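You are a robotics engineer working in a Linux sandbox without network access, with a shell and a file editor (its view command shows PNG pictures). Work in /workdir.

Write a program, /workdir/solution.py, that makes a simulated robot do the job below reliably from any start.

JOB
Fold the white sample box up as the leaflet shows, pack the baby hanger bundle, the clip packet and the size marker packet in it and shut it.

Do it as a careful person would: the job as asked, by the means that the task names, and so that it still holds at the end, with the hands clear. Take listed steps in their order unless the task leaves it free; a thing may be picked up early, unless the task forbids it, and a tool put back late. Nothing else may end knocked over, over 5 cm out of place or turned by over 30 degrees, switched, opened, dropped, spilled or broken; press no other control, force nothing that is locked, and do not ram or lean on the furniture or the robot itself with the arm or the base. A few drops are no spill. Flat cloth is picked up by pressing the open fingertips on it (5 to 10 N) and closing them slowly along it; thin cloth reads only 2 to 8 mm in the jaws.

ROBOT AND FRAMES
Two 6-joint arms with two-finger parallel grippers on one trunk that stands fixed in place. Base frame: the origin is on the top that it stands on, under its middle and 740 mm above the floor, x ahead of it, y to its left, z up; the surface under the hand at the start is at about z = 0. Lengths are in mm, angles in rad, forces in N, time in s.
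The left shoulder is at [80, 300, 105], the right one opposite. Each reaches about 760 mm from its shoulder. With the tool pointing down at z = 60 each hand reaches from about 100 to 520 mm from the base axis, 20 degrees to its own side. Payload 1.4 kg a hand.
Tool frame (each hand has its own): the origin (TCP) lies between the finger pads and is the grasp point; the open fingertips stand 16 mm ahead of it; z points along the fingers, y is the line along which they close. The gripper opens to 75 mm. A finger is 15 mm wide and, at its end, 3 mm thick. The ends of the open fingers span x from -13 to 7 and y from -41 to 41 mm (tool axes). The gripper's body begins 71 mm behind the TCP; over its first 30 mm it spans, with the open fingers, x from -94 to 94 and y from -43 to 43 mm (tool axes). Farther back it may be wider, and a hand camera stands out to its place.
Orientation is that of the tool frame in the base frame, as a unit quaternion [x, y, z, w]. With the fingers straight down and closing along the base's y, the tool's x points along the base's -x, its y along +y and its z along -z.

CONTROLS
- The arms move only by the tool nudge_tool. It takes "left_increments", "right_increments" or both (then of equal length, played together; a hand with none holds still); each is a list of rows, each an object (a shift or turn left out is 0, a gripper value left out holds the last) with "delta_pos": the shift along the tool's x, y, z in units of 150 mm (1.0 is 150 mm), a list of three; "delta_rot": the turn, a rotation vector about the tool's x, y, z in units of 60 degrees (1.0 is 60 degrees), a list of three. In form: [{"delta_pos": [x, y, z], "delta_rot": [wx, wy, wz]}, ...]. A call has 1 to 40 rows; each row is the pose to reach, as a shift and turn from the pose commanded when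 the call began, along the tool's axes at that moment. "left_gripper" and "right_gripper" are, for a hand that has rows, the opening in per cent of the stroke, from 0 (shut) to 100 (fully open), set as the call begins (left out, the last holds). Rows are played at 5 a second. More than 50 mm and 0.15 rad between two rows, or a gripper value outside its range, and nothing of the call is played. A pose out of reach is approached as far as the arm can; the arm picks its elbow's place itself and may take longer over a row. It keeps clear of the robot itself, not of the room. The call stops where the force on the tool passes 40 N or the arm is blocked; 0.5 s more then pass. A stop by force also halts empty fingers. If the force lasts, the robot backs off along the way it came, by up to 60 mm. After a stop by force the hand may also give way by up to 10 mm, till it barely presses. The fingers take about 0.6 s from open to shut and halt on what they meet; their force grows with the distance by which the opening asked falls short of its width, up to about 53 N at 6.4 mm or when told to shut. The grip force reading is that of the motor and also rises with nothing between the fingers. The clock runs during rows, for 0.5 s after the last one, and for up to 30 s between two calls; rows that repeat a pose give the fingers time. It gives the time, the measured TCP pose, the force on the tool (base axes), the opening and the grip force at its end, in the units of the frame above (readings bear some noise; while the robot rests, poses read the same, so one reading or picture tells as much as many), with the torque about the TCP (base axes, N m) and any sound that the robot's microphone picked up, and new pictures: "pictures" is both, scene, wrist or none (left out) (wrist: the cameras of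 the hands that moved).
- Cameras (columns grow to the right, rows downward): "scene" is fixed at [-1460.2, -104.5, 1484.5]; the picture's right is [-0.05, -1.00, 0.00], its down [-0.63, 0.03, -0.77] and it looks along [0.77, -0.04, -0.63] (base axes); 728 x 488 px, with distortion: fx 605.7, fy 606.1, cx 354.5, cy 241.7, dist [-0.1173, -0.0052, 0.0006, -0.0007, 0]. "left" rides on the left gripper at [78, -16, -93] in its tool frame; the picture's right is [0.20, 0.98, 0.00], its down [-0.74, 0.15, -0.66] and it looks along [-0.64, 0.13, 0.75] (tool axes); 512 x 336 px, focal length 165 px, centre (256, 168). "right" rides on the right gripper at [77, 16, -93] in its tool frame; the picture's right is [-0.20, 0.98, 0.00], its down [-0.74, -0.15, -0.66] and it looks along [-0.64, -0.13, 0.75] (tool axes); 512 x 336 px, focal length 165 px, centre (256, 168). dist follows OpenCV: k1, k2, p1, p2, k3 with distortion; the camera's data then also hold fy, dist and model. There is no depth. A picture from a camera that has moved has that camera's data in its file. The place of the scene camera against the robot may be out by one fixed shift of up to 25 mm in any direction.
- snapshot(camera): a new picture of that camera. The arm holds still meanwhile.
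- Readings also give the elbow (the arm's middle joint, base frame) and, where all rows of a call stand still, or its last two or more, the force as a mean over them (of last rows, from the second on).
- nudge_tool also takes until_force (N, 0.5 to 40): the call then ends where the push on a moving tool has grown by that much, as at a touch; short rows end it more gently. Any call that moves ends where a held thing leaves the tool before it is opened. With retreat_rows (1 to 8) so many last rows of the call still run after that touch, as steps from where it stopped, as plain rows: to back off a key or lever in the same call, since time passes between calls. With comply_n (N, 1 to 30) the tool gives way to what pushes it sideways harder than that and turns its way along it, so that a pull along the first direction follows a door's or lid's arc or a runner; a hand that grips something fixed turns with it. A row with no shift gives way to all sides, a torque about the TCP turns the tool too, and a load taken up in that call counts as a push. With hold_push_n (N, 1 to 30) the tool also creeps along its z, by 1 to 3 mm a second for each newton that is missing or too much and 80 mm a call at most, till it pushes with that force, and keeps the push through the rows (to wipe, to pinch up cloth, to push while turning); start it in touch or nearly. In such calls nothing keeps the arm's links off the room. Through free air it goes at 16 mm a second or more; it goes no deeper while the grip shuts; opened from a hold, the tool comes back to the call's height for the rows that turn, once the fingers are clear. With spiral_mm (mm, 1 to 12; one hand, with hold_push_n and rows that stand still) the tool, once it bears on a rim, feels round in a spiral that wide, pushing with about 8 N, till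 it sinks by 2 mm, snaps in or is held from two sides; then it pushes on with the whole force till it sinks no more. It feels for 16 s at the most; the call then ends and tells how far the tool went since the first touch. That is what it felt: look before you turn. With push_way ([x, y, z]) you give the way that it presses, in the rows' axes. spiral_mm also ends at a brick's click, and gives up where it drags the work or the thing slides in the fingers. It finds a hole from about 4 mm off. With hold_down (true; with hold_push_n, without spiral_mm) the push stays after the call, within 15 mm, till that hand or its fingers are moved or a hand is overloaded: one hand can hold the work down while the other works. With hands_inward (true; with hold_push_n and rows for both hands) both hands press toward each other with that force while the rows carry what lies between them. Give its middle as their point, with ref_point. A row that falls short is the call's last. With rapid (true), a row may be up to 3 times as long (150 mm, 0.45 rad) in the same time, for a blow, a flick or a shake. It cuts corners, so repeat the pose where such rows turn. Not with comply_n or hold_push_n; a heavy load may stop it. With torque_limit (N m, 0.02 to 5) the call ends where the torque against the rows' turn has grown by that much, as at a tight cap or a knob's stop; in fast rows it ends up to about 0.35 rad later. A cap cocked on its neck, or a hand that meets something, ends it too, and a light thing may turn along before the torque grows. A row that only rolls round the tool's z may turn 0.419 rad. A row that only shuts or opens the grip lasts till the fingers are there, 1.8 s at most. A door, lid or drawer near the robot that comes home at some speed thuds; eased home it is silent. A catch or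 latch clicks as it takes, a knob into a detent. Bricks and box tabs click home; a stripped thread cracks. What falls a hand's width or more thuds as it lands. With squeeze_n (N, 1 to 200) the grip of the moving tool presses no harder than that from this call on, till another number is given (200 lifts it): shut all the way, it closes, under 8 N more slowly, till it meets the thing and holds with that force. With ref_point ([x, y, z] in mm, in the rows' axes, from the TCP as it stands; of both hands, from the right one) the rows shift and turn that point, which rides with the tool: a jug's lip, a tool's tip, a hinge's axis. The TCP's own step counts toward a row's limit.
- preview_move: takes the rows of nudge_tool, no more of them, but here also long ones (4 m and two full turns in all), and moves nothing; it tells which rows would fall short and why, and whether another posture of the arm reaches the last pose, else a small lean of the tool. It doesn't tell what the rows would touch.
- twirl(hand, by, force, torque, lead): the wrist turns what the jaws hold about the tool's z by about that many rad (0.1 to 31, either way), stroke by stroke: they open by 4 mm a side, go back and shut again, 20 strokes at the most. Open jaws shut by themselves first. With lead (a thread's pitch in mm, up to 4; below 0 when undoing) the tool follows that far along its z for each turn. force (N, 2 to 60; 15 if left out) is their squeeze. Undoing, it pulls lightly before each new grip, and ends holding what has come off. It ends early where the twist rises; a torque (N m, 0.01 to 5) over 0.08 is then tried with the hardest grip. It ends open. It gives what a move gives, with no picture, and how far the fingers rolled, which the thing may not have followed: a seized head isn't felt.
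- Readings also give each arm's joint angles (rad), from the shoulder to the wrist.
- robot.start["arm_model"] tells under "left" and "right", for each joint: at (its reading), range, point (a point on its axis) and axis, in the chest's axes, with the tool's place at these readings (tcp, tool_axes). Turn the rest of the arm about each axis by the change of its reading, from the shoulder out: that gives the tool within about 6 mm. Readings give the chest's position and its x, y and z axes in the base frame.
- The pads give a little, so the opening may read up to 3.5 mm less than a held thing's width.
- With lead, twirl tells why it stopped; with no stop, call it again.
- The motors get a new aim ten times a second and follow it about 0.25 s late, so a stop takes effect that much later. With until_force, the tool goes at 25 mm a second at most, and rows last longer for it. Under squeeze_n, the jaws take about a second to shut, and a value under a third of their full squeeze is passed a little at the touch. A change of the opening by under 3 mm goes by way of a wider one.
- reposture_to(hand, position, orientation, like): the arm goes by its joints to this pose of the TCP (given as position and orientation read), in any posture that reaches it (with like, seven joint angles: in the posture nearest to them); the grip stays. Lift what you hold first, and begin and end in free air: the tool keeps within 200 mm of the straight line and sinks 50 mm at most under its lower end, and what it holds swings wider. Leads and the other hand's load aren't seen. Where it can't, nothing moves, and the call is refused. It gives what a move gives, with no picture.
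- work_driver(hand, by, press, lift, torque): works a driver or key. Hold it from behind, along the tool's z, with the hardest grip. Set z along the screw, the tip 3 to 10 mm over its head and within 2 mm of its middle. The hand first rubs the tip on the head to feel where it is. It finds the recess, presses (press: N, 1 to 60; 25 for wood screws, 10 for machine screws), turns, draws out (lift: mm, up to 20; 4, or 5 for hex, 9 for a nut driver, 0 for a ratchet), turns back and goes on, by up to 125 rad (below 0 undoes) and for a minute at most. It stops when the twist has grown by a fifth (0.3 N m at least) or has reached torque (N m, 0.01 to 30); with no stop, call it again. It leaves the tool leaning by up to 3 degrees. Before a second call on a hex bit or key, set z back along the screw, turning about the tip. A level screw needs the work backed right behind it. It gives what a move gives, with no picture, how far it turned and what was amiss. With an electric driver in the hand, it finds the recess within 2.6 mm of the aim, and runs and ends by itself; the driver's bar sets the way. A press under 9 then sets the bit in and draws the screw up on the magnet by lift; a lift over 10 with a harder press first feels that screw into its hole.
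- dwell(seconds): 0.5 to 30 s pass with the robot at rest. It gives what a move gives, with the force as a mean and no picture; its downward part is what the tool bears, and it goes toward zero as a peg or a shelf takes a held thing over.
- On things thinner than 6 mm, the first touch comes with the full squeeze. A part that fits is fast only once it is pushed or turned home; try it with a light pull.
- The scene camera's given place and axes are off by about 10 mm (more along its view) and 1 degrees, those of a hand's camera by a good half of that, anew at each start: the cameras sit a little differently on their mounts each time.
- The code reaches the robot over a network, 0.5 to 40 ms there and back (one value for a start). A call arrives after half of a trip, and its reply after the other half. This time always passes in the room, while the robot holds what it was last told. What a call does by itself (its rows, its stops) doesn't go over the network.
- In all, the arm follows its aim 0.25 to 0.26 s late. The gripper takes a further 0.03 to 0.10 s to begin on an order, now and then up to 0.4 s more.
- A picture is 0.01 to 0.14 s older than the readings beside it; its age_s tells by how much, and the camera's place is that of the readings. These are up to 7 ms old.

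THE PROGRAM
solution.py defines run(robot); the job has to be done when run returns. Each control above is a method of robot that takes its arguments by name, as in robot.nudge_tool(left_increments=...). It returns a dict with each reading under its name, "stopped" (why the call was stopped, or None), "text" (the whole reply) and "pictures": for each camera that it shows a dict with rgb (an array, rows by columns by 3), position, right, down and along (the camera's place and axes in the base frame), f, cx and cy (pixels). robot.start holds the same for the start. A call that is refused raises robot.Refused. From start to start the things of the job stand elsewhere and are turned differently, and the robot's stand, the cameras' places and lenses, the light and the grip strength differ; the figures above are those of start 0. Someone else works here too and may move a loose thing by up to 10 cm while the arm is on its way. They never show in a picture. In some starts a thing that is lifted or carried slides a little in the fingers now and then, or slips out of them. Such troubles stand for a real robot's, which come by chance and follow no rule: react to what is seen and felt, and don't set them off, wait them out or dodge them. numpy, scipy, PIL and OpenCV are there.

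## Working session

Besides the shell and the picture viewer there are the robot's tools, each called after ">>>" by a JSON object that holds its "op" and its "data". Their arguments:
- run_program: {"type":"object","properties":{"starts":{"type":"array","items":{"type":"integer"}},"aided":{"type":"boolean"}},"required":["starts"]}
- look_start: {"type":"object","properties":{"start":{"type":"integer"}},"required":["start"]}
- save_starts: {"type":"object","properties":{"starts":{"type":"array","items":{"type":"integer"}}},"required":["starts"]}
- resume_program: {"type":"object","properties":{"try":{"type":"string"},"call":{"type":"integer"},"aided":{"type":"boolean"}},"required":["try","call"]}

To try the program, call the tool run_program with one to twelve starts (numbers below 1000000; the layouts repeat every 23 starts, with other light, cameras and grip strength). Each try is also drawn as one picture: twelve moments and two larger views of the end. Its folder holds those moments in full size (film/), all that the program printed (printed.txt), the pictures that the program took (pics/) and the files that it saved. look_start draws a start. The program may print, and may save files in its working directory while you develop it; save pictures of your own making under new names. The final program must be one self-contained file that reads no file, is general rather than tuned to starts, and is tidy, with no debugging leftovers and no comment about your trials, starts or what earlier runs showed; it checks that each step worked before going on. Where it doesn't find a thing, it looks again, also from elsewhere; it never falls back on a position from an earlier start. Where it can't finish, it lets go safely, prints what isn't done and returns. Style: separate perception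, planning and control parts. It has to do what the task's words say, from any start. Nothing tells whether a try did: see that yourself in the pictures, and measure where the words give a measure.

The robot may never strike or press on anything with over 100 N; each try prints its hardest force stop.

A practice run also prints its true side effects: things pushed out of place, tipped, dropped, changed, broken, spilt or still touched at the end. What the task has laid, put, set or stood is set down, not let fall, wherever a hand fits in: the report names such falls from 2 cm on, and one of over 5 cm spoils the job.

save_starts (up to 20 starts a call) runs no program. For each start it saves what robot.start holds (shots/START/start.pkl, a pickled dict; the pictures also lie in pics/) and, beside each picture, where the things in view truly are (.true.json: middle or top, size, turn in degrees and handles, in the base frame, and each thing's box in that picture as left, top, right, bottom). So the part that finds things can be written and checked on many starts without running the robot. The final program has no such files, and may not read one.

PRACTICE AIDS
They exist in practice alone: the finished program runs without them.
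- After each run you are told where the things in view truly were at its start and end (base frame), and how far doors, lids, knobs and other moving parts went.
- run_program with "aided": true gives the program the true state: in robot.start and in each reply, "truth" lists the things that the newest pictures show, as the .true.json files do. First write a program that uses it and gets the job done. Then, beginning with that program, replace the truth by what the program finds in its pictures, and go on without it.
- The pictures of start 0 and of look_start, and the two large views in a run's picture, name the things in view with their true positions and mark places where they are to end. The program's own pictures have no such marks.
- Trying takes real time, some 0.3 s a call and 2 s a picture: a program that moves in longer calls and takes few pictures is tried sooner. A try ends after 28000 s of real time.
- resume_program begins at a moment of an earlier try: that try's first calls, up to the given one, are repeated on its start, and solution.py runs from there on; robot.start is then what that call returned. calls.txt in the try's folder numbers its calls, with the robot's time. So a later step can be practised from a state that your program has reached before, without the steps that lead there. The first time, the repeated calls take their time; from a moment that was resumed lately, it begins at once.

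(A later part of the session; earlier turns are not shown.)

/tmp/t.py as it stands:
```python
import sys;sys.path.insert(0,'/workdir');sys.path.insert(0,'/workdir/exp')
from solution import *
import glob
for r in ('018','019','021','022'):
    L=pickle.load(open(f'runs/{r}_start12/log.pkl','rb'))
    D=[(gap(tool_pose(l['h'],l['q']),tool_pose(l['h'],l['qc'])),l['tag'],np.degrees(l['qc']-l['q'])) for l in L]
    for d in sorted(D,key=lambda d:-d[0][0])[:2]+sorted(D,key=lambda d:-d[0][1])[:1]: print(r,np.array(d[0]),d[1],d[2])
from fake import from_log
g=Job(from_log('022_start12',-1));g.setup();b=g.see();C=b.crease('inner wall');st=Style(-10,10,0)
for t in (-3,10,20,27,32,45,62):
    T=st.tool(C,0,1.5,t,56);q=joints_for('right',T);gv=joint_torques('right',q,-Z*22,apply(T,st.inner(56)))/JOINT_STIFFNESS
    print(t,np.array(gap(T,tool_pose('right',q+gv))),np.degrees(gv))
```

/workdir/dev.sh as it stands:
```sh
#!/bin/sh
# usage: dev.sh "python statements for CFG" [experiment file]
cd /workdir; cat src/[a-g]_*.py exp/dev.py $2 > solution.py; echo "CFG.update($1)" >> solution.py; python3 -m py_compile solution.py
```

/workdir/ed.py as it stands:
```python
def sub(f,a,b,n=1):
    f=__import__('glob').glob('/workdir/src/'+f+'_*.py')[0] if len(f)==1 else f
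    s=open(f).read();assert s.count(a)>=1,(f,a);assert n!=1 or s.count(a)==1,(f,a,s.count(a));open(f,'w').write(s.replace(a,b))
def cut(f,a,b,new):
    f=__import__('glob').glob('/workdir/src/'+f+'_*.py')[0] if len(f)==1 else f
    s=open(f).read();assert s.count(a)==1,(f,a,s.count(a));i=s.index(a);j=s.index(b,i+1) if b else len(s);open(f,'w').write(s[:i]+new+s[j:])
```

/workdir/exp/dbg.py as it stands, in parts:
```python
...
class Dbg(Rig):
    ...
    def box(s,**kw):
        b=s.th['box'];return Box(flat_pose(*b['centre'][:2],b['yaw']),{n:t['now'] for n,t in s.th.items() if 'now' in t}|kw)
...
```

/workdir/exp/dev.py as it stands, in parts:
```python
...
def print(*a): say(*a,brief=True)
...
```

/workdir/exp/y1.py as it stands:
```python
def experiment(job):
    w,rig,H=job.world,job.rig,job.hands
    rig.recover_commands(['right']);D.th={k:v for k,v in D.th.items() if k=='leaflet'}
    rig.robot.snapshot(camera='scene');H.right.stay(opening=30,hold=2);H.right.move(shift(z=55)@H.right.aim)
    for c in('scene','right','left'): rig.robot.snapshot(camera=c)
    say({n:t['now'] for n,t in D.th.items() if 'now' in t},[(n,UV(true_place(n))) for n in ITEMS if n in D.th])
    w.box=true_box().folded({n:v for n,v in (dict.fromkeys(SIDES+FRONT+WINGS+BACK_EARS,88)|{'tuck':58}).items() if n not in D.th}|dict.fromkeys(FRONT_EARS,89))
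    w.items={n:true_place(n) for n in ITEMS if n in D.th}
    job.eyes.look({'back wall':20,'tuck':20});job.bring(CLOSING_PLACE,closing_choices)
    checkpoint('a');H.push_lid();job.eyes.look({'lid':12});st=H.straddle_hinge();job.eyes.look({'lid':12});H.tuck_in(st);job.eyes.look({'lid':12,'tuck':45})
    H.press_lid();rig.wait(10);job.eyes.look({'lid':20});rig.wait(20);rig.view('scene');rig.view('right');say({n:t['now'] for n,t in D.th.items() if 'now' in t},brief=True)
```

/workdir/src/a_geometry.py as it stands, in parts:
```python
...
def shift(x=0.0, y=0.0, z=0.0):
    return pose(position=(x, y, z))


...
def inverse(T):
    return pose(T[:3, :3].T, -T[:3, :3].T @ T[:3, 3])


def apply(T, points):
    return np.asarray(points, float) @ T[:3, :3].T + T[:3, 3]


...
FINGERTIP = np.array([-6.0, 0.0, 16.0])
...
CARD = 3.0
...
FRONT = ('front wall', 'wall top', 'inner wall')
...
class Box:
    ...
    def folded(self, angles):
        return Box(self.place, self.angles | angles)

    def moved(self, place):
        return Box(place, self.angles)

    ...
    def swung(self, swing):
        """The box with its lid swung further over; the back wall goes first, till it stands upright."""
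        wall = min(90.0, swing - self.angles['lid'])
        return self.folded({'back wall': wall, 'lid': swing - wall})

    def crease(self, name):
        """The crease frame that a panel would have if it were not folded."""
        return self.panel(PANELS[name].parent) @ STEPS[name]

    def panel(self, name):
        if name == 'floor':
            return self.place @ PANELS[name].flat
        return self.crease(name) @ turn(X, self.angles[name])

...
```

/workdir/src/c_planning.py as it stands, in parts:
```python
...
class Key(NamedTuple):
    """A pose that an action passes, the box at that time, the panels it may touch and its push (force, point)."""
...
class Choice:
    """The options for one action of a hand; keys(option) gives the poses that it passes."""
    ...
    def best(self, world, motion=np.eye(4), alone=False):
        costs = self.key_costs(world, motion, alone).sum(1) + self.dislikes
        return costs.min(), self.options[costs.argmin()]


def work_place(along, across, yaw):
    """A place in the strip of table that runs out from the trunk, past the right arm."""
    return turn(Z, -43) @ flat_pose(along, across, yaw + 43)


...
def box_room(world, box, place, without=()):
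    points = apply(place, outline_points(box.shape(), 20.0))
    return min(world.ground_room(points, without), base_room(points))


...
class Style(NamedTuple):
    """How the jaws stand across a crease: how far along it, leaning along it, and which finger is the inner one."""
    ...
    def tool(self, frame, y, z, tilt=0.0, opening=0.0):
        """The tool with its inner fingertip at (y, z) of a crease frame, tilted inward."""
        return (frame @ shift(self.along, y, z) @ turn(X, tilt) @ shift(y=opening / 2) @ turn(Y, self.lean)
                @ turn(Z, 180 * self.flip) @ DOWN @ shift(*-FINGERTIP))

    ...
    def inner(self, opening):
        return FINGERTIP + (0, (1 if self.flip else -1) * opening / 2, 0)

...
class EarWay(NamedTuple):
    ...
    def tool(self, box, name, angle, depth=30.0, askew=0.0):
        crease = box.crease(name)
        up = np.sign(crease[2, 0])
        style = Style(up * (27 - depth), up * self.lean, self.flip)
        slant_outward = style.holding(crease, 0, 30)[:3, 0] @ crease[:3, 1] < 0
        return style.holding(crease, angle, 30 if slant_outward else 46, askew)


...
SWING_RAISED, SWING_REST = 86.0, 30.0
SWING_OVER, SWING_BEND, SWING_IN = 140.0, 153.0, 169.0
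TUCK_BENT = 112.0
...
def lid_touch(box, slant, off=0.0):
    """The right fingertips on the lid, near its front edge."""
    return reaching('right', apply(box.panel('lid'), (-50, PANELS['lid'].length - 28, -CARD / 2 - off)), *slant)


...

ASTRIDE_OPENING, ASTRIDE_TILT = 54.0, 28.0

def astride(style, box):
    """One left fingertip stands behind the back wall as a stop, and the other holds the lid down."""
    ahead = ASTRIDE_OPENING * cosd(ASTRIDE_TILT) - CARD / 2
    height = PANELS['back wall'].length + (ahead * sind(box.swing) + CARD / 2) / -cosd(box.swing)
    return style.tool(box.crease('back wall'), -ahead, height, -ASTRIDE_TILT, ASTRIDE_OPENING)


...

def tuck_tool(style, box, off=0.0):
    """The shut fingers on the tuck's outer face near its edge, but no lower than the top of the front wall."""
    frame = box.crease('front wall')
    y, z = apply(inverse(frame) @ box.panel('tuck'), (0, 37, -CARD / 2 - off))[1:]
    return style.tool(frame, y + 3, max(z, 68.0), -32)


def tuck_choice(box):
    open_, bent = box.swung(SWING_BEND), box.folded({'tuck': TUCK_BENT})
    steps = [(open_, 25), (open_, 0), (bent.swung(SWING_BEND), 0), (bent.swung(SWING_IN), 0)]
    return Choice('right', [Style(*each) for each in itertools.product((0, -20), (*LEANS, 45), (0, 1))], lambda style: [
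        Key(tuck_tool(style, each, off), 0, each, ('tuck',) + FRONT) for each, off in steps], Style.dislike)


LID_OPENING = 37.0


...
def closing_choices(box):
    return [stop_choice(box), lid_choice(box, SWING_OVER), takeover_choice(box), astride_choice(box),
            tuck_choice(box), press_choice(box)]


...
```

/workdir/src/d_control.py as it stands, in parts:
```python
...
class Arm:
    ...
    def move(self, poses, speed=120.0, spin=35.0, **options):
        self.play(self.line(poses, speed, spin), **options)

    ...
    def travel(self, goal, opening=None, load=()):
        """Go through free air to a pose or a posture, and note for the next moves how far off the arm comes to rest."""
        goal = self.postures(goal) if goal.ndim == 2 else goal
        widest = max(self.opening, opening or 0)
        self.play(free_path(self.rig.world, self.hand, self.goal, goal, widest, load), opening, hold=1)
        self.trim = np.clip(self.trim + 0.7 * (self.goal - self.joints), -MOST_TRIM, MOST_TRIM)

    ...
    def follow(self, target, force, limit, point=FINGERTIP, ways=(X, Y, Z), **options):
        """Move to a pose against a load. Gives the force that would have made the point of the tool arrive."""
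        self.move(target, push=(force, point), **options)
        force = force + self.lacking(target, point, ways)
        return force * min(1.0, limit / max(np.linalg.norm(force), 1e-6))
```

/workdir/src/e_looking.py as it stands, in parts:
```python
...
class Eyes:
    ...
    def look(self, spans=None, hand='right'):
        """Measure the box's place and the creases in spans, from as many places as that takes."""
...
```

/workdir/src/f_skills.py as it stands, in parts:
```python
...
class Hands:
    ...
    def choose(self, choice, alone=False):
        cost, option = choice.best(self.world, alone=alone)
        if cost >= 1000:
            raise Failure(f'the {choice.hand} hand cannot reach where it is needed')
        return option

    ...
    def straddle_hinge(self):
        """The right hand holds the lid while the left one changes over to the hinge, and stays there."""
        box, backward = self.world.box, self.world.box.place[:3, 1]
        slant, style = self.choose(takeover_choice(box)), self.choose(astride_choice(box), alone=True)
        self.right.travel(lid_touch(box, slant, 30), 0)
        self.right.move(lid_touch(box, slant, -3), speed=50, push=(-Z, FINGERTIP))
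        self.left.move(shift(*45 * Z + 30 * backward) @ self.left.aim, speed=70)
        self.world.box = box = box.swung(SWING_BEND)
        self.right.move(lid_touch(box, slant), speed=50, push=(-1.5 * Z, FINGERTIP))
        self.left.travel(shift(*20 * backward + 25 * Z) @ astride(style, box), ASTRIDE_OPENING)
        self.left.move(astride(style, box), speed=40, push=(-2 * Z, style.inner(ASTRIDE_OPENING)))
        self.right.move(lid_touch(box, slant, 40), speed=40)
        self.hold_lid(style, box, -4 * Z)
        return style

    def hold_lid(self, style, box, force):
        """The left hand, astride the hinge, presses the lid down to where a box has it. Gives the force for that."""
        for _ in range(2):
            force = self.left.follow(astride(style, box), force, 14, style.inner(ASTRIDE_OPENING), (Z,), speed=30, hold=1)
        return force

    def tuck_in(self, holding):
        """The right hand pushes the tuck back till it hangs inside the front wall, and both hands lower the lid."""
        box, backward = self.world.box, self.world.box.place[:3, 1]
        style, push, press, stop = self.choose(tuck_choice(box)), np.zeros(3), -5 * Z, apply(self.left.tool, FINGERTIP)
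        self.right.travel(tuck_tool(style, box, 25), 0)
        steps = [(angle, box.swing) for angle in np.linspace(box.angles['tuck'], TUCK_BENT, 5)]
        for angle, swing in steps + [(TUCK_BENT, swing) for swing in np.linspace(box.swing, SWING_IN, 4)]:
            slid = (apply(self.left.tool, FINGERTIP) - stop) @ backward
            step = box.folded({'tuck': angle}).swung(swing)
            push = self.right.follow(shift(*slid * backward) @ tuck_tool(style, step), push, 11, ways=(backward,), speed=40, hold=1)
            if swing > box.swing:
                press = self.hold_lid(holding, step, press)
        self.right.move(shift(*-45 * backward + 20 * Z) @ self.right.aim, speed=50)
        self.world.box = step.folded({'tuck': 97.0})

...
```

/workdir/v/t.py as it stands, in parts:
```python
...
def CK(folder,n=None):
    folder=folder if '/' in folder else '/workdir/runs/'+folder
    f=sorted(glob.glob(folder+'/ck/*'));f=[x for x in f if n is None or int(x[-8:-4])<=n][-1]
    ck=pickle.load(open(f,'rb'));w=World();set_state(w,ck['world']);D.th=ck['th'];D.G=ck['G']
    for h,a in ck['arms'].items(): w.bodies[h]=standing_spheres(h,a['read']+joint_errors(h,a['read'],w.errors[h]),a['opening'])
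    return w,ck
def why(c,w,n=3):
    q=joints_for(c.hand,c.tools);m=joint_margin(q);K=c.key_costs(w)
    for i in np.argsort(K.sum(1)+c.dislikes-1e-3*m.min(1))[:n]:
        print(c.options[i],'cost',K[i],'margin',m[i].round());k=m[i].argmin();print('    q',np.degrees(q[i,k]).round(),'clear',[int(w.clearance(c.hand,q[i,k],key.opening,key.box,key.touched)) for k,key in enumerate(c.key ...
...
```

```bash
cd /workdir && cat runs/065_start12/full.txt | sed -n '/push_lid:/,$p' | tail -n +13 | cut -c1-150
```

```text
117   l:swing_lid:2382 tip[68 -44 175] e[2 3 -6]2d F[0 10 -1] g0.0  l=50
118   l:swing_lid:2382 tip[68 -44 175] e[2 3 -6]2d F[0 7 -1] g0.0 
119   r:push_lid:2408 tip[57 -129 59] e[1 2 1]0d F[-2 6 -2] g0.0 (401 -9 20)
121    read [121] agree 0.72/40 doubt x7.0 y0.9 w0.4 l4.4 err(-1.5 -0.0 -0.1) rfe0+89 rbe90-5 cpu0.1
122   r:travel:1915 tip[56 -133 204] e[1 0 -5]1d F[0 -1 -1] g0.0 
124    read [121, 124] agree 0.71/208 doubt x0.9 y0.9 w0.2 l1.3 err(-0.5 0.2 -0.3) fw90-5 rlw90+5 rfe0+100 rbe90-5 cpu0.2
124 BAD look err(-0.5 0.2 -0.3) fw90-5 rlw90+5 rfe0+100 rbe90-5
124  > straddle_hinge
124    choice 0.5 (45, -40)
124    choice 0.0 Style(along=10, lean=0, flip=0)
125   r:travel:1915 tip[-52 2 178] e[-2 2 1]1d F[3 2 3] g0.0  lbe=90
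126   r:straddle_hinge:2416 tip[-54 -16 148] e[-4 5 -3]2d F[1 2 3] g0.0 
127   l:straddle_hinge:2417 tip[67 -21 217] e[2 -6 -10]1d F[0 -10 3] g0.0 (402 -9 20)
128   r:straddle_hinge:2419 tip[-54 -30 125] e[-2 4 -2]1d F[1 0 4] g0.0 (403 -9 21) l=62
129   l:travel:1915 tip[9 89 83] e[-2 -2 -14]1d F[0 -8 0] g54.3 
130   l:straddle_hinge:2421 tip[8 81 68] e[-3 9 -4]2d F[0 9 -1] g54.3 
131   r:straddle_hinge:2422 tip[-50 -13 160] e[1 -1 -2]1d F[-2 -1 -3] g0.0 (407 -11 21) l=59
131  > hold_lid   
132   l:hold_lid:2429 tip[6 82 68] e[-3 6 -4]1d F[-1 8 0] g54.5 (407 -11 20) l=61
133   l:hold_lid:2429 tip[6 82 69] e[-3 6 -3]1d F[0 7 1] g54.3 
135    read [135] agree 0.66/115 doubt x0.8 y4.3 w0.4 l4.0 err(-5.2 21.9 2.2) fw90-12 lbe90-5 rlw90+5 rfe0+100 rbe90-5 cpu0.1
136   r:travel:1915 tip[-25 -57 213] e[1 0 -5]1d F[-2 0 -4] g0.0 (407 -12 20)
138    read [135, 138] agree 0.79/234 doubt x0.7 y4.4 w0.2 l4.2 err(-2.2 5.3 1.0) fw90+3 t58+3 lbe90-5 rlw90+5 rfe0+100 rbe90-5 cpu0.2
139   r:travel:1915 tip[57 -120 170] e[1 -2 -1]0d F[-3 2 -4] g0.0 
141    read [135, 138, 141] agree 0.81/329 doubt x0.6 y0.7 w0.1 l0.8 err(-2.4 1.9 0.9) fw90-5 l61+3 t58+4 lbe90-5 rs89-3 rlw90+5 rfe0+104 rbe90-5 cpu0
141 BAD look err(-2.4 1.9 0.9) fw90-5 l61+3 t58+4 lbe90-5 rs89-3 rlw90+5 rfe0+104 rbe90-5
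141  > tuck_in 
141    choice 1.1 Style(along=0, lean=45, flip=1)
142   r:travel:1915 tip[-1 -107 140] e[-1 1 1]1d F[1 0 0] g0.0 
143   r:tuck_in:2441 tip[-1 -98 120] e[0 -3 1]1d F[-1 -6 2] g0.0 (407 -11 20) l=64 t=67
144   r:tuck_in:2441 tip[0 -95 115] e[1 -1 2]1d F[-1 -6 2] g0.0 (403 -9 20) l=68
145   r:tuck_in:2441 tip[0 -94 110] e[1 0 3]1d F[-1 -5 1] g0.0 (398 -7 20) l=70
146   r:tuck_in:2441 tip[0 -89 107] e[1 -1 3]1d F[-1 -6 2] g0.0 (397 -6 20) l=74
147   r:tuck_in:2441 tip[0 -82 104] e[1 -1 2]1d F[-2 -7 2] g0.0 (396 -6 20) bw=89 l=79 t=60
148   r:tuck_in:2441 tip[0 -76 105] e[1 3 3]1d F[0 -4 2] g0.0  t=58
149   r:tuck_in:2441 tip[-1 -78 90] e[0 5 3]2d F[0 0 4] g0.0  bw=90 l=83
149  > hold_lid   
150   l:hold_lid:2429 tip[9 72 54] e[3 12 -13]3d F[1 7 2] g54.5  l=84 t=55
151   l:hold_lid:2429 tip[8 70 56] e[2 10 -11]3d F[0 7 -1] g54.5 (397 -6 20)
152   r:tuck_in:2441 tip[3 -82 80] e[4 4 8]2d F[0 1 6] g0.0  l=86 t=39
152  > hold_lid   
153   l:hold_lid:2429 tip[8 70 54] e[1 9 -8]3d F[1 -1 3] g54.3 
154   l:hold_lid:2429 tip[8 69 54] e[1 9 -8]3d F[1 0 1] g54.3 
155   r:tuck_in:2441 tip[4 -82 78] e[5 5 8]3d F[0 4 5] g0.0  t=35
155  > hold_lid   
156   l:hold_lid:2429 tip[7 69 53] e[1 5 -4]2d F[1 -5 2] g54.4 (401 -8 20) t=34
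157   l:hold_lid:2429 tip[7 69 54] e[1 5 -4]2d F[1 0 2] g54.4 
158   r:tuck_in:2444 tip[3 -116 92] e[3 1 2]2d F[1 6 -1] g0.0 (411 -14 20) l=80 t=46
160    read [160] agree 0.86/32 doubt x14.8 y8.7 w0.2 l4.8 t8.1 err(-1.7 -3.1 0.0) fw90-5 t46+7 lbe90-4 rs89-3 rlw90+5 rfe0+104 rbe90-5 cpu0.2
161   r:travel:1915 tip[-23 -28 203] e[-1 1 3]1d F[-2 -1 -2] g0.0 
163    read [160, 163] agree 0.92/238 doubt x0.7 y0.9 w0.2 l0.7 t0.7 err(-1.3 4.9 0.2) fw90-5 bw90+4 l79-3 rlw90+5 rfe0+104 rbe90-5 cpu0.4
163 BAD look err(-1.3 4.9 0.2) fw90-5 bw90+4 l79-3 rlw90+5 rfe0+104 rbe90-5
163  > press_lid
163    choice 0.0 Style(along=0, lean=0, flip=1)
164   r:travel:1915 tip[0 -63 117] e[0 1 -1]1d F[-4 1 -2] g37.0 (412 -15 20) l=78
165   r:press_lid:2452 tip[0 -63 91] e[1 1 -3]0d F[0 0 3] g37.0  l=80
166   l:press_lid:2453 tip[10 100 104] e[2 -2 -4]1d F[0 0 -2] g54.3 
167   r:press_lid:2455 tip[0 -63 66] e[1 2 4]1d F[0 2 12] g36.8  l=89 t=8
168   r:press_lid:2456 tip[1 -62 64] e[1 2 2]1d F[0 2 22] g36.8  t=2
170   r:press_lid:2458 tip[0 -62 63] e[1 2 1]1d F[2 2 9] g36.8  bw=89 l=91 t=-30
171   r:press_lid:2459 tip[0 -62 115] e[1 2 -2]1d F[0 0 -2] g37.2  bw=86 l=77 t=-4
174    read [174] agree 0.49/145 doubt x1.1 y10.5 w0.2 l5.0 err(7.5 -78.8 0.1) fw90-5 bw86+4 l77+17 t-4+94 rlw90+5 rfe0+104 rbe89-5 cpu0.7
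175   r:travel:1915 tip[-38 -58 154] e[-1 2 2]0d F[2 1 3] g37.2 (414 -18 19) bw=85 l=68 t=-3
177    read [174, 177] agree 0.62/295 doubt x0.9 y1.4 w0.2 l5.0 err(-1.7 1.6 0.6) l68+26 t-3+93 rs89-4 rlw90+5 rfe0+104 rbe89-11 cpu0.3
178   r:travel:1915 tip[-56 -104 109] e[-2 -1 -3]1d F[1 0 1] g37.2 (417 -31 20) bw=87 l=84
180    read [174, 177, 180] agree 0.54/390 doubt x0.9 y1.6 w0.2 l5.0 err(8.1 8.1 -0.3) bw87-5 l84+14 t-3+93 rs89-4 rlw90+5 rfe0+101 rbe89-13 cpu0.4
181   r:travel:1915 tip[-72 -129 130] e[2 0 -4]1d F[-4 2 -3] g37.2 (419 -36 20) l=77 t=1
183    read [174, 177, 180, 183] agree 0.46/464 doubt x0.6 y1.3 w0.2 l2.2 err(1.7 9.3 -0.2) fw90+3 bw86-7 l77+19 t1+90 ls89+3 rs89-8 rlw90+5 rfe0+104 
183 BAD look err(1.7 9.3 -0.2) fw90+3 bw86-7 l77+19 t1+90 ls89+3 rs89-8 rlw90+5 rfe0+104 rbe89-15
188 {'inner wall': 95.6, 'front wall': 89.5, 'wall top': 83.6, 'right side': 89.2, 'left side': 89.2, 'right back ear': 89.4, 'left back ear': 89.4, '
188 END
188 sim 1245 real 262 cpu 26 mem 257
```

```bash
cd /workdir
python3 - <<'E'
from ed import *
cut('c','def tuck_tool','LID_OPENING =','''def tuck_tool(style, box, off=0.0):
    """The shut fingers at the edge of the tuck, from outside, but no lower than the top of the front wall."""
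    frame, slope = box.crease('front wall'), box.swing + box.angles['tuck'] - 180
    along = np.interp(box.angles['tuck'], (70, 105), (50, 40))
    y, z = apply(inverse(frame) @ box.panel('tuck'), (0, along, -CARD / 2 - off))[1:]
    return style.tool(frame, y + 3, max(z, 66.0), np.interp(slope, (40, 100), (-5, -28)))


def tuck_choice(box):
    open_, bent = box.swung(SWING_BEND), box.folded({'tuck': TUCK_BENT})
    steps = [(open_, 20), (open_, 0), (bent.swung(SWING_BEND), 0), (bent.swung(SWING_IN), 0)]
    return Choice('right', [Style(*each) for each in itertools.product((0, -20), (-10, 0, 10, 18), (0, 1))], lambda style: [
        Key(tuck_tool(style, each, off), 0, each, ('tuck',) + FRONT) for each, off in steps], Style.dislike)


''')
sub('c',"ASTRIDE_OPENING, ASTRIDE_TILT = 54.0, 28.0","ASTRIDE_OPENING, ASTRIDE_TILT = 58.0, 32.0")
sub('c',"140.0, 153.0, 169.0","140.0, 151.0, 169.0")
sub('f',"self.right.travel(tuck_tool(style, box, 25), 0)","self.right.travel(tuck_tool(style, box, 20), 0)")
sub('f','''        self.left.move(astride(style, box), speed=40, push=(-2 * Z, style.inner(ASTRIDE_OPENING)))
''','''        force, tip = np.zeros(3), style.inner(ASTRIDE_OPENING)
        for back, up in ((8, 10), (-3, 5), (-3, 0)):
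            force = self.left.follow(shift(*back * backward + up * Z) @ astride(style, box), force, 5, tip, speed=40, hold=1)
''')
sub('f',"        self.hold_lid(style, box, -4 * Z)\n","        self.hold_lid(style, box, force - 2 * Z)\n")
sub('f',"self.right.move(lid_touch(box, slant, 40), speed=40)","self.right.move(lid_touch(box, slant, 40), speed=30)")
sub('f',"""        style, push, press, stop = self.choose(tuck_choice(box)), np.zeros(3), -5 * Z, apply(self.left.tool, FINGERTIP)
""","""        style, push, press, stop = self.choose(tuck_choice(box)), np.zeros(3), -4 * Z - 3 * backward, apply(self.left.tool, FINGERTIP)
""")
sub('f',"push, 11, ways=(backward,), speed=40, hold=1)","push, 11, ways=(backward, Z), speed=40, hold=1)")
sub('exp/y1.py',"job.eyes.look({'lid':20});","job.eyes.look({'lid':25,'tuck':95});")
E
./dev.sh "last=11,resume=('058_start12',74)" exp/y1.py
cat v/h.py - > v/t.py <<'E'
w,ck=CK('065_start12',141)
why(tuck_choice(w.box),w,2)
for u in (360,395):
  for yaw in (10,18,27):
    b=w.box.moved(work_place(u,-15,yaw)).folded({'lid':0,'back wall':30,'tuck':68});print(u,yaw,np.array([c.best(w,alone=True)[0] for c in closing_choices(b)]),round(box_room(w,b,b.place)))
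E
OPENBLAS_NUM_THREADS=1 python3 - < v/t.py
```

```text
Style(along=0, lean=18, flip=1) cost [0.  0.  0.  0.7] margin [16. 20. 14. 16.]
    q [-25.   3. 105.  74.  28. -42.] clear [54, 40, 15, 2] own [109. 102.  83.  92.]
Style(along=-20, lean=18, flip=1) cost [0.  0.  0.  0.7] margin [17. 21. 15. 18.]
    q [-22.   6. 102.  73.  28. -39.] clear [54, 40, 15, 2] own [114. 109.  91.  99.]
360 10 [0.2 0.  0.5 0.  0.7 0. ] 21
360 18 [0.3 0.  0.4 0.  0.8 0. ] 35
360 27 [0.4 0.  0.4 0.  0.9 0. ] 37
395 10 [0.2 0.  0.4 0.  0.7 0. ] 10
395 18 [0.4 0.  0.4 0.  0.9 0. ] 27
395 27 [0.4 0.  0.3 0.  1.  0. ] 42
```

>>> {"op": "resume_program", "data": {"try": "052_start12", "call": 469, "aided": true}}

```text
start 12: the program ran to its end; ended at 1252 s after 116 calls; force stops 0; side effects: samples lid is still touched; picture: runs/066_start12/film.png
truly, at the start (base frame, mm): white sample box middle [320.0, -315.0, 2.0], turned 53.0 degrees; baby hanger bundle middle [210.0, 102.0, 8.0], turned 49.0 degrees; white sample box inside top [319.0, -314.0, 3.0], turned 53.0 degrees; clip packet middle [310.0, 314.0, 9.0], turned -21.0 degrees; size marker packet middle [537.0, -549.0, 9.0], turned -139.0 degrees; white sample box right side middle [405.0, -203.0, 2.0], turned to 0.0 degrees (shut 90.0, open 0.0); white sample box front wall middle [417.0, -388.0, 2.0], turned to -0.0 degrees (shut 90.0, open 0.0); white sample box right front ear middle [499.0, -274.0, 2.0], turned to -0.0 degrees (shut 90.0, open 0.0); white sample box wall top middle [443.0, -408.0, 2.0], turned to -0.0 degrees (shut 90.0, open 0.0); white sample box inner wall middle [468.0, -427.0, 2.0], turned to -0.0 degrees (shut 90.0, open 0.0); white sample box back wall middle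 [224.0, -242.0, 2.0], turned to -0.0 degrees (shut 90.0, open 0.0); white sample box right back ear middle [311.0, -132.0, 2.0], turned to 0.0 degrees (shut 90.0, open 0.0); leaflet middle [572.0, -137.0, 133.0], turned -34.0 degrees; white sample box left side middle [236.0, -427.0, 2.0], turned to 0.0 degrees (shut 90.0, open 0.0); white sample box left front ear middle [330.0, -498.0, 2.0], turned to -0.0 degrees (shut 90.0, open 0.0); white sample box left back ear middle [142.0, -356.0, 2.0], turned to 0.0 degrees (shut 90.0, open 0.0)
truly, at the end (base frame, mm): white sample box middle [277.0, -297.0, 2.0], turned 32.0 degrees; baby hanger bundle middle [210.0, 102.0, 8.0], turned 49.0 degrees; clip packet middle [310.0, 314.0, 9.0], turned -21.0 degrees; size marker packet middle [559.0, -602.0, 9.0], turned -133.0 degrees; white sample box lid flap middle [325.0, -373.0, 127.0], turned to 8.6 degrees (shut 90.0, open 0.0); white sample box back wall middle [227.0, -217.0, 31.0], turned to 85.9 degrees (shut 90.0, open 0.0); white sample box lid middle [269.0, -284.0, 91.0], turned to 73.0 degrees (shut 90.0, open 0.0); white sample box wall top middle [324.0, -372.0, 60.0], turned to 83.6 degrees (shut 90.0, open 0.0); white sample box left lid wing middle [186.0, -350.0, 71.0], turned to 94.6 degrees (shut 90.0, open 0.0); white sample box right back ear middle [299.0, -178.0, 30.0], turned to 89.4 degrees (shut 90.0, open 0.0); white sample box inner wall middle [322.0, -368.0, 32.0], turned to 95.7 degrees (shut 90.0, open 0.0); white sample box front wall middle [326.0, -374.0, 31.0], turned to 89.6 degrees (shut 90.0, open 0.0); white sample box left back ear middle [160.0, -266.0, 31.0], turned to 89.3 degrees (shut 90.0, open 0.0); white sample box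 left side middle [182.0, -356.0, 31.0], turned to 89.2 degrees (shut 90.0, open 0.0); white sample box right lid wing middle [366.0, -237.0, 71.0], turned to 89.6 degrees (shut 90.0, open 0.0); white sample box right side middle [371.0, -237.0, 31.0], turned to 90.3 degrees (shut 90.0, open 0.0)
truly, parts that move: white sample box right side turns from 90 (shut) to 0 (open) degrees: 0 at the start, 0 to 90.4 on the way, 90.3 at the end; white sample box front wall turns from 90 (shut) to 0 (open) degrees: -0 at the start, -0 to 89.6 on the way, 89.6 at the end; white sample box right front ear turns from 90 (shut) to 0 (open) degrees: -0 at the start, -0 to -0 on the way, -0 at the end; white sample box wall top turns from 90 (shut) to 0 (open) degrees: -0 at the start, -0 to 85.4 on the way, 83.6 at the end; white sample box inner wall turns from 90 (shut) to 0 (open) degrees: -0 at the start, -0 to 95.7 on the way, 95.7 at the end; white sample box back wall turns from 90 (shut) to 0 (open) degrees: -0 at the start, -0 to 90.4 on the way, 85.9 at the end; white sample box right back ear turns from 90 (shut) to 0 (open) degrees: 0 at the start, 0 to 90 on the way, 89.4 at the end; white sample box left side turns from 90 (shut) to 0 (open) degrees: 0 at the start, 0 to 89.2 on the way, 89.2 at the end
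102 BAD look err(-0.1 0.6 0.4) t57+3 rlw90+4 rfe0+89
124 BAD look err(-0.1 -0.1 -0.0) rlw90+4 rfe0+89 rbe90-6
143 BAD look err(-1.5 1.3 0.6) l59+3 t58+8 lbe90-5 rlw90+4 rfe0+89 rbe90-6
168 BAD look err(-0.5 5.2 -0.0) fw90-4 bw90+4 l85-4 rs90+4 rlw90+4 rfe0+89 rbe90-5
185 BAD look err(-1.3 -1.3 -0.1) t9+21 ls89+3 llw95+3 rs90+4 rlw90+4 rfe0+89 rbe89-5
190 {'inner wall': 95.7, 'front wall': 89.6, 'wall top': 83.6, 'right side': 90.3, 'left side': 89.2, 'right back ear': 89.4, 'left back ear': 89.3, 'back wall': 85.9, 'lid': 73.0, 'right lid wing': 8
190 END
190 sim 1252 real 263 cpu 23 mem 247
```

```bash
cd /workdir && cat runs/066_start12/full.txt | sed -n '/> straddle/,$p' | grep -v "> hold_lid\|BAD"| cut -c1-150
```

```text
124  > straddle_hinge
124    choice 0.8 (45, -40)
124    choice 0.0 Style(along=10, lean=0, flip=0)
125   r:travel:1916 tip[-52 3 175] e[-2 4 -2]1d F[-2 -2 3] g0.1  lbe=90
126   r:straddle_hinge:2417 tip[-53 -17 150] e[-3 4 -2]1d F[0 0 3] g0.1  t=59
127   l:straddle_hinge:2418 tip[66 -28 222] e[-2 -5 -5]0d F[0 -8 2] g0.0 (393 -15 29)
128   r:straddle_hinge:2420 tip[-52 -28 131] e[-1 2 0]0d F[1 2 2] g0.1 (394 -16 30) l=60
129   l:travel:1916 tip[12 89 90] e[-1 -1 -8]1d F[-2 -7 0] g58.3 
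130   l:straddle_hinge:2424 tip[13 79 88] e[1 1 6]1d F[0 8 -1] g58.3 
131   l:straddle_hinge:2424 tip[12 69 76] e[0 2 -1]0d F[1 8 -2] g58.3 
132   l:straddle_hinge:2424 tip[11 68 76] e[0 0 3]1d F[0 0 3] g58.3 (395 -16 30)
133   r:straddle_hinge:2425 tip[-47 -2 166] e[3 0 0]1d F[-2 0 -5] g0.1 (402 -19 30) l=54
134   l:hold_lid:2432 tip[11 73 74] e[-2 -6 2]2d F[-1 -4 3] g58.2  l=58
135   l:hold_lid:2432 tip[11 74 72] e[-2 -5 0]1d F[-1 -6 4] g58.6 
137    read [137] agree 0.71/98 doubt x2.0 y19.7 w0.5 l4.6 err(-1.6 29.4 2.2) lbe90-5 rlw90+4 rfe0+89 rbe90-5 cpu0.1
138   r:travel:1916 tip[-39 -106 235] e[2 -2 -2]1d F[-2 2 -4] g0.1 
140    read [137, 140] agree 0.84/248 doubt x0.6 y1.1 w0.2 l0.8 err(-2.0 1.9 0.5) l59+3 t58+8 lbe90-5 rlw90+4 rfe0+89 rbe90-5 cpu0.2
141   r:travel:1916 tip[26 -130 170] e[-1 -1 -1]1d F[-3 3 -3] g0.1 
143    read [137, 140, 143] agree 0.80/339 doubt x0.5 y0.7 w0.1 l0.7 err(-1.5 1.3 0.6) l59+3 t58+8 lbe90-5 rlw90+4 rfe0+89 rbe90-6 cpu0.4
143  > tuck_in 
143    choice 1.1 Style(along=-20, lean=18, flip=1)
144   r:travel:1916 tip[21 -114 131] e[2 1 2]1d F[1 0 3] g0.1 
145   r:tuck_in:2444 tip[19 -104 113] e[-1 -2 0]0d F[2 -5 2] g0.1  l=59
146   r:tuck_in:2444 tip[17 -100 107] e[-2 -6 0]2d F[0 0 1] g0.1  t=67
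147   r:tuck_in:2444 tip[17 -91 103] e[-2 -6 -2]2d F[-2 3 -3] g0.1  l=57 t=79
148   r:tuck_in:2444 tip[17 -78 104] e[-2 -3 0]1d F[-2 2 -3] g0.1  l=55 t=92
149   r:tuck_in:2444 tip[18 -67 102] e[-1 -1 0]1d F[-1 2 -4] g0.1  l=54 t=104
150   r:tuck_in:2444 tip[18 -66 102] e[-1 -1 -1]1d F[0 0 -2] g0.1 
151   r:tuck_in:2444 tip[18 -63 91] e[-2 6 5]1d F[0 -2 3] g0.1  bw=87 l=60 t=108
152   l:hold_lid:2432 tip[10 75 72] e[1 -1 6]1d F[2 10 2] g58.5 (408 -21 31) bw=90 l=57 t=116
153   l:hold_lid:2432 tip[10 75 72] e[1 -1 6]1d F[2 10 3] g58.5 
154   r:tuck_in:2444 tip[18 -71 71] e[0 3 1]1d F[-3 4 -2] g0.1  bw=88 l=66 t=106
155   l:hold_lid:2432 tip[9 71 65] e[0 -4 5]1d F[0 1 9] g58.3  bw=90 l=65
156   l:hold_lid:2432 tip[8 71 65] e[0 -4 4]1d F[1 2 8] g58.5 (409 -20 31)
157   r:tuck_in:2444 tip[17 -79 67] e[0 -1 -1]1d F[-2 4 -2] g0.1  l=66 t=100
158   l:hold_lid:2432 tip[9 71 63] e[0 -5 8]2d F[1 1 10] g59.1 (409 -21 31)
159   l:hold_lid:2432 tip[9 71 63] e[0 -5 7]2d F[1 1 13] g59.1 
160   r:tuck_in:2447 tip[21 -131 85] e[3 -9 -2]3d F[-2 6 -1] g0.1  bw=89 l=85 t=54
162    read [162] agree 0.82/48 doubt x3.3 y5.8 w0.3 l4.5 t4.5 err(-2.9 6.4 -0.0) bw89+8 l85-8 t54+3 lbe90-4 rlw90+4 rfe0+89 rbe90-5 cpu0.2
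163   r:travel:1916 tip[-29 -70 133] e[-1 -1 -1]1d F[-1 -4 2] g0.1 
165    read [162, 165] agree 0.86/271 doubt x0.8 y4.3 w0.2 l4.2 t0.6 err(-0.6 2.6 -0.2) lbe90-4 rs90+3 rlw90+4 rfe0+89 rbe90-5 cpu0.2
166   r:travel:1916 tip[12 -57 226] e[1 1 5]1d F[-1 -1 -2] g0.1 
168    read [162, 165, 168] agree 0.89/492 doubt x0.6 y0.8 w0.1 l0.6 t0.4 err(-0.5 5.2 -0.0) fw90-4 bw90+4 l85-4 rs90+4 rlw90+4 rfe0+89 rbe90-5 cpu0.4
168  > press_lid
168    choice 0.1 Style(along=30, lean=0, flip=1)
169   r:travel:1916 tip[-32 -68 99] e[-2 -1 -3]1d F[1 -1 2] g37.2 
170   r:press_lid:2455 tip[-32 -66 77] e[-2 2 -1]1d F[-1 -1 3] g37.2  t=51
171   l:press_lid:2456 tip[13 101 100] e[4 -1 -5]1d F[1 0 -3] g58.4  t=49
172   r:press_lid:2458 tip[-32 -67 66] e[-2 -1 4]1d F[-1 2 11] g37.1  l=89 t=8
173   r:press_lid:2459 tip[-32 -67 65] e[-1 -1 3]1d F[0 1 20] g37.0  t=5
175   r:press_lid:2461 tip[-32 -66 64] e[-1 -1 2]1d F[0 1 8] g37.1  l=90 t=-15
176   r:press_lid:2462 tip[-31 -63 115] e[-1 2 -2]1d F[1 0 -3] g37.0  bw=86 l=76 t=6
179    read [179] agree 0.62/136 doubt x0.9 y8.2 w0.2 l5.0 t12.0 err(1.7 3.9 0.2) fw90-4 bw86+4 l76+25 t6+85 rs90+4 rlw90+4 rfe0+89 rbe89-5 cpu0.2
180   r:travel:1916 tip[-25 -82 142] e[-1 3 2]0d F[2 0 3] g37.0 (413 -22 33) l=72 t=8
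182    read [179, 182] agree 0.66/257 doubt x0.7 y2.7 w0.2 l2.8 t1.1 err(0.6 6.1 -1.7) fw90-4 bw86+5 l72+14 t8+63 rs90+4 rlw90+4 rfe0+89 rbe89-5 cpu0.
183   r:travel:1916 tip[-38 -67 138] e[1 -2 3]1d F[0 -2 3] g37.0 (411 -23 32) l=73
185    read [179, 182, 185] agree 0.67/365 doubt x0.5 y0.7 w0.2 l1.3 t2.3 err(-1.3 -1.3 -0.1) t9+21 ls89+3 llw95+3 rs90+4 rlw90+4 rfe0+89 rbe89-5 cpu0
190 {'inner wall': 95.7, 'front wall': 89.6, 'wall top': 83.6, 'right side': 90.3, 'left side': 89.2, 'right back ear': 89.4, 'left back ear': 89.3, '
190 END
190 sim 1252 real 263 cpu 23 mem 247
```

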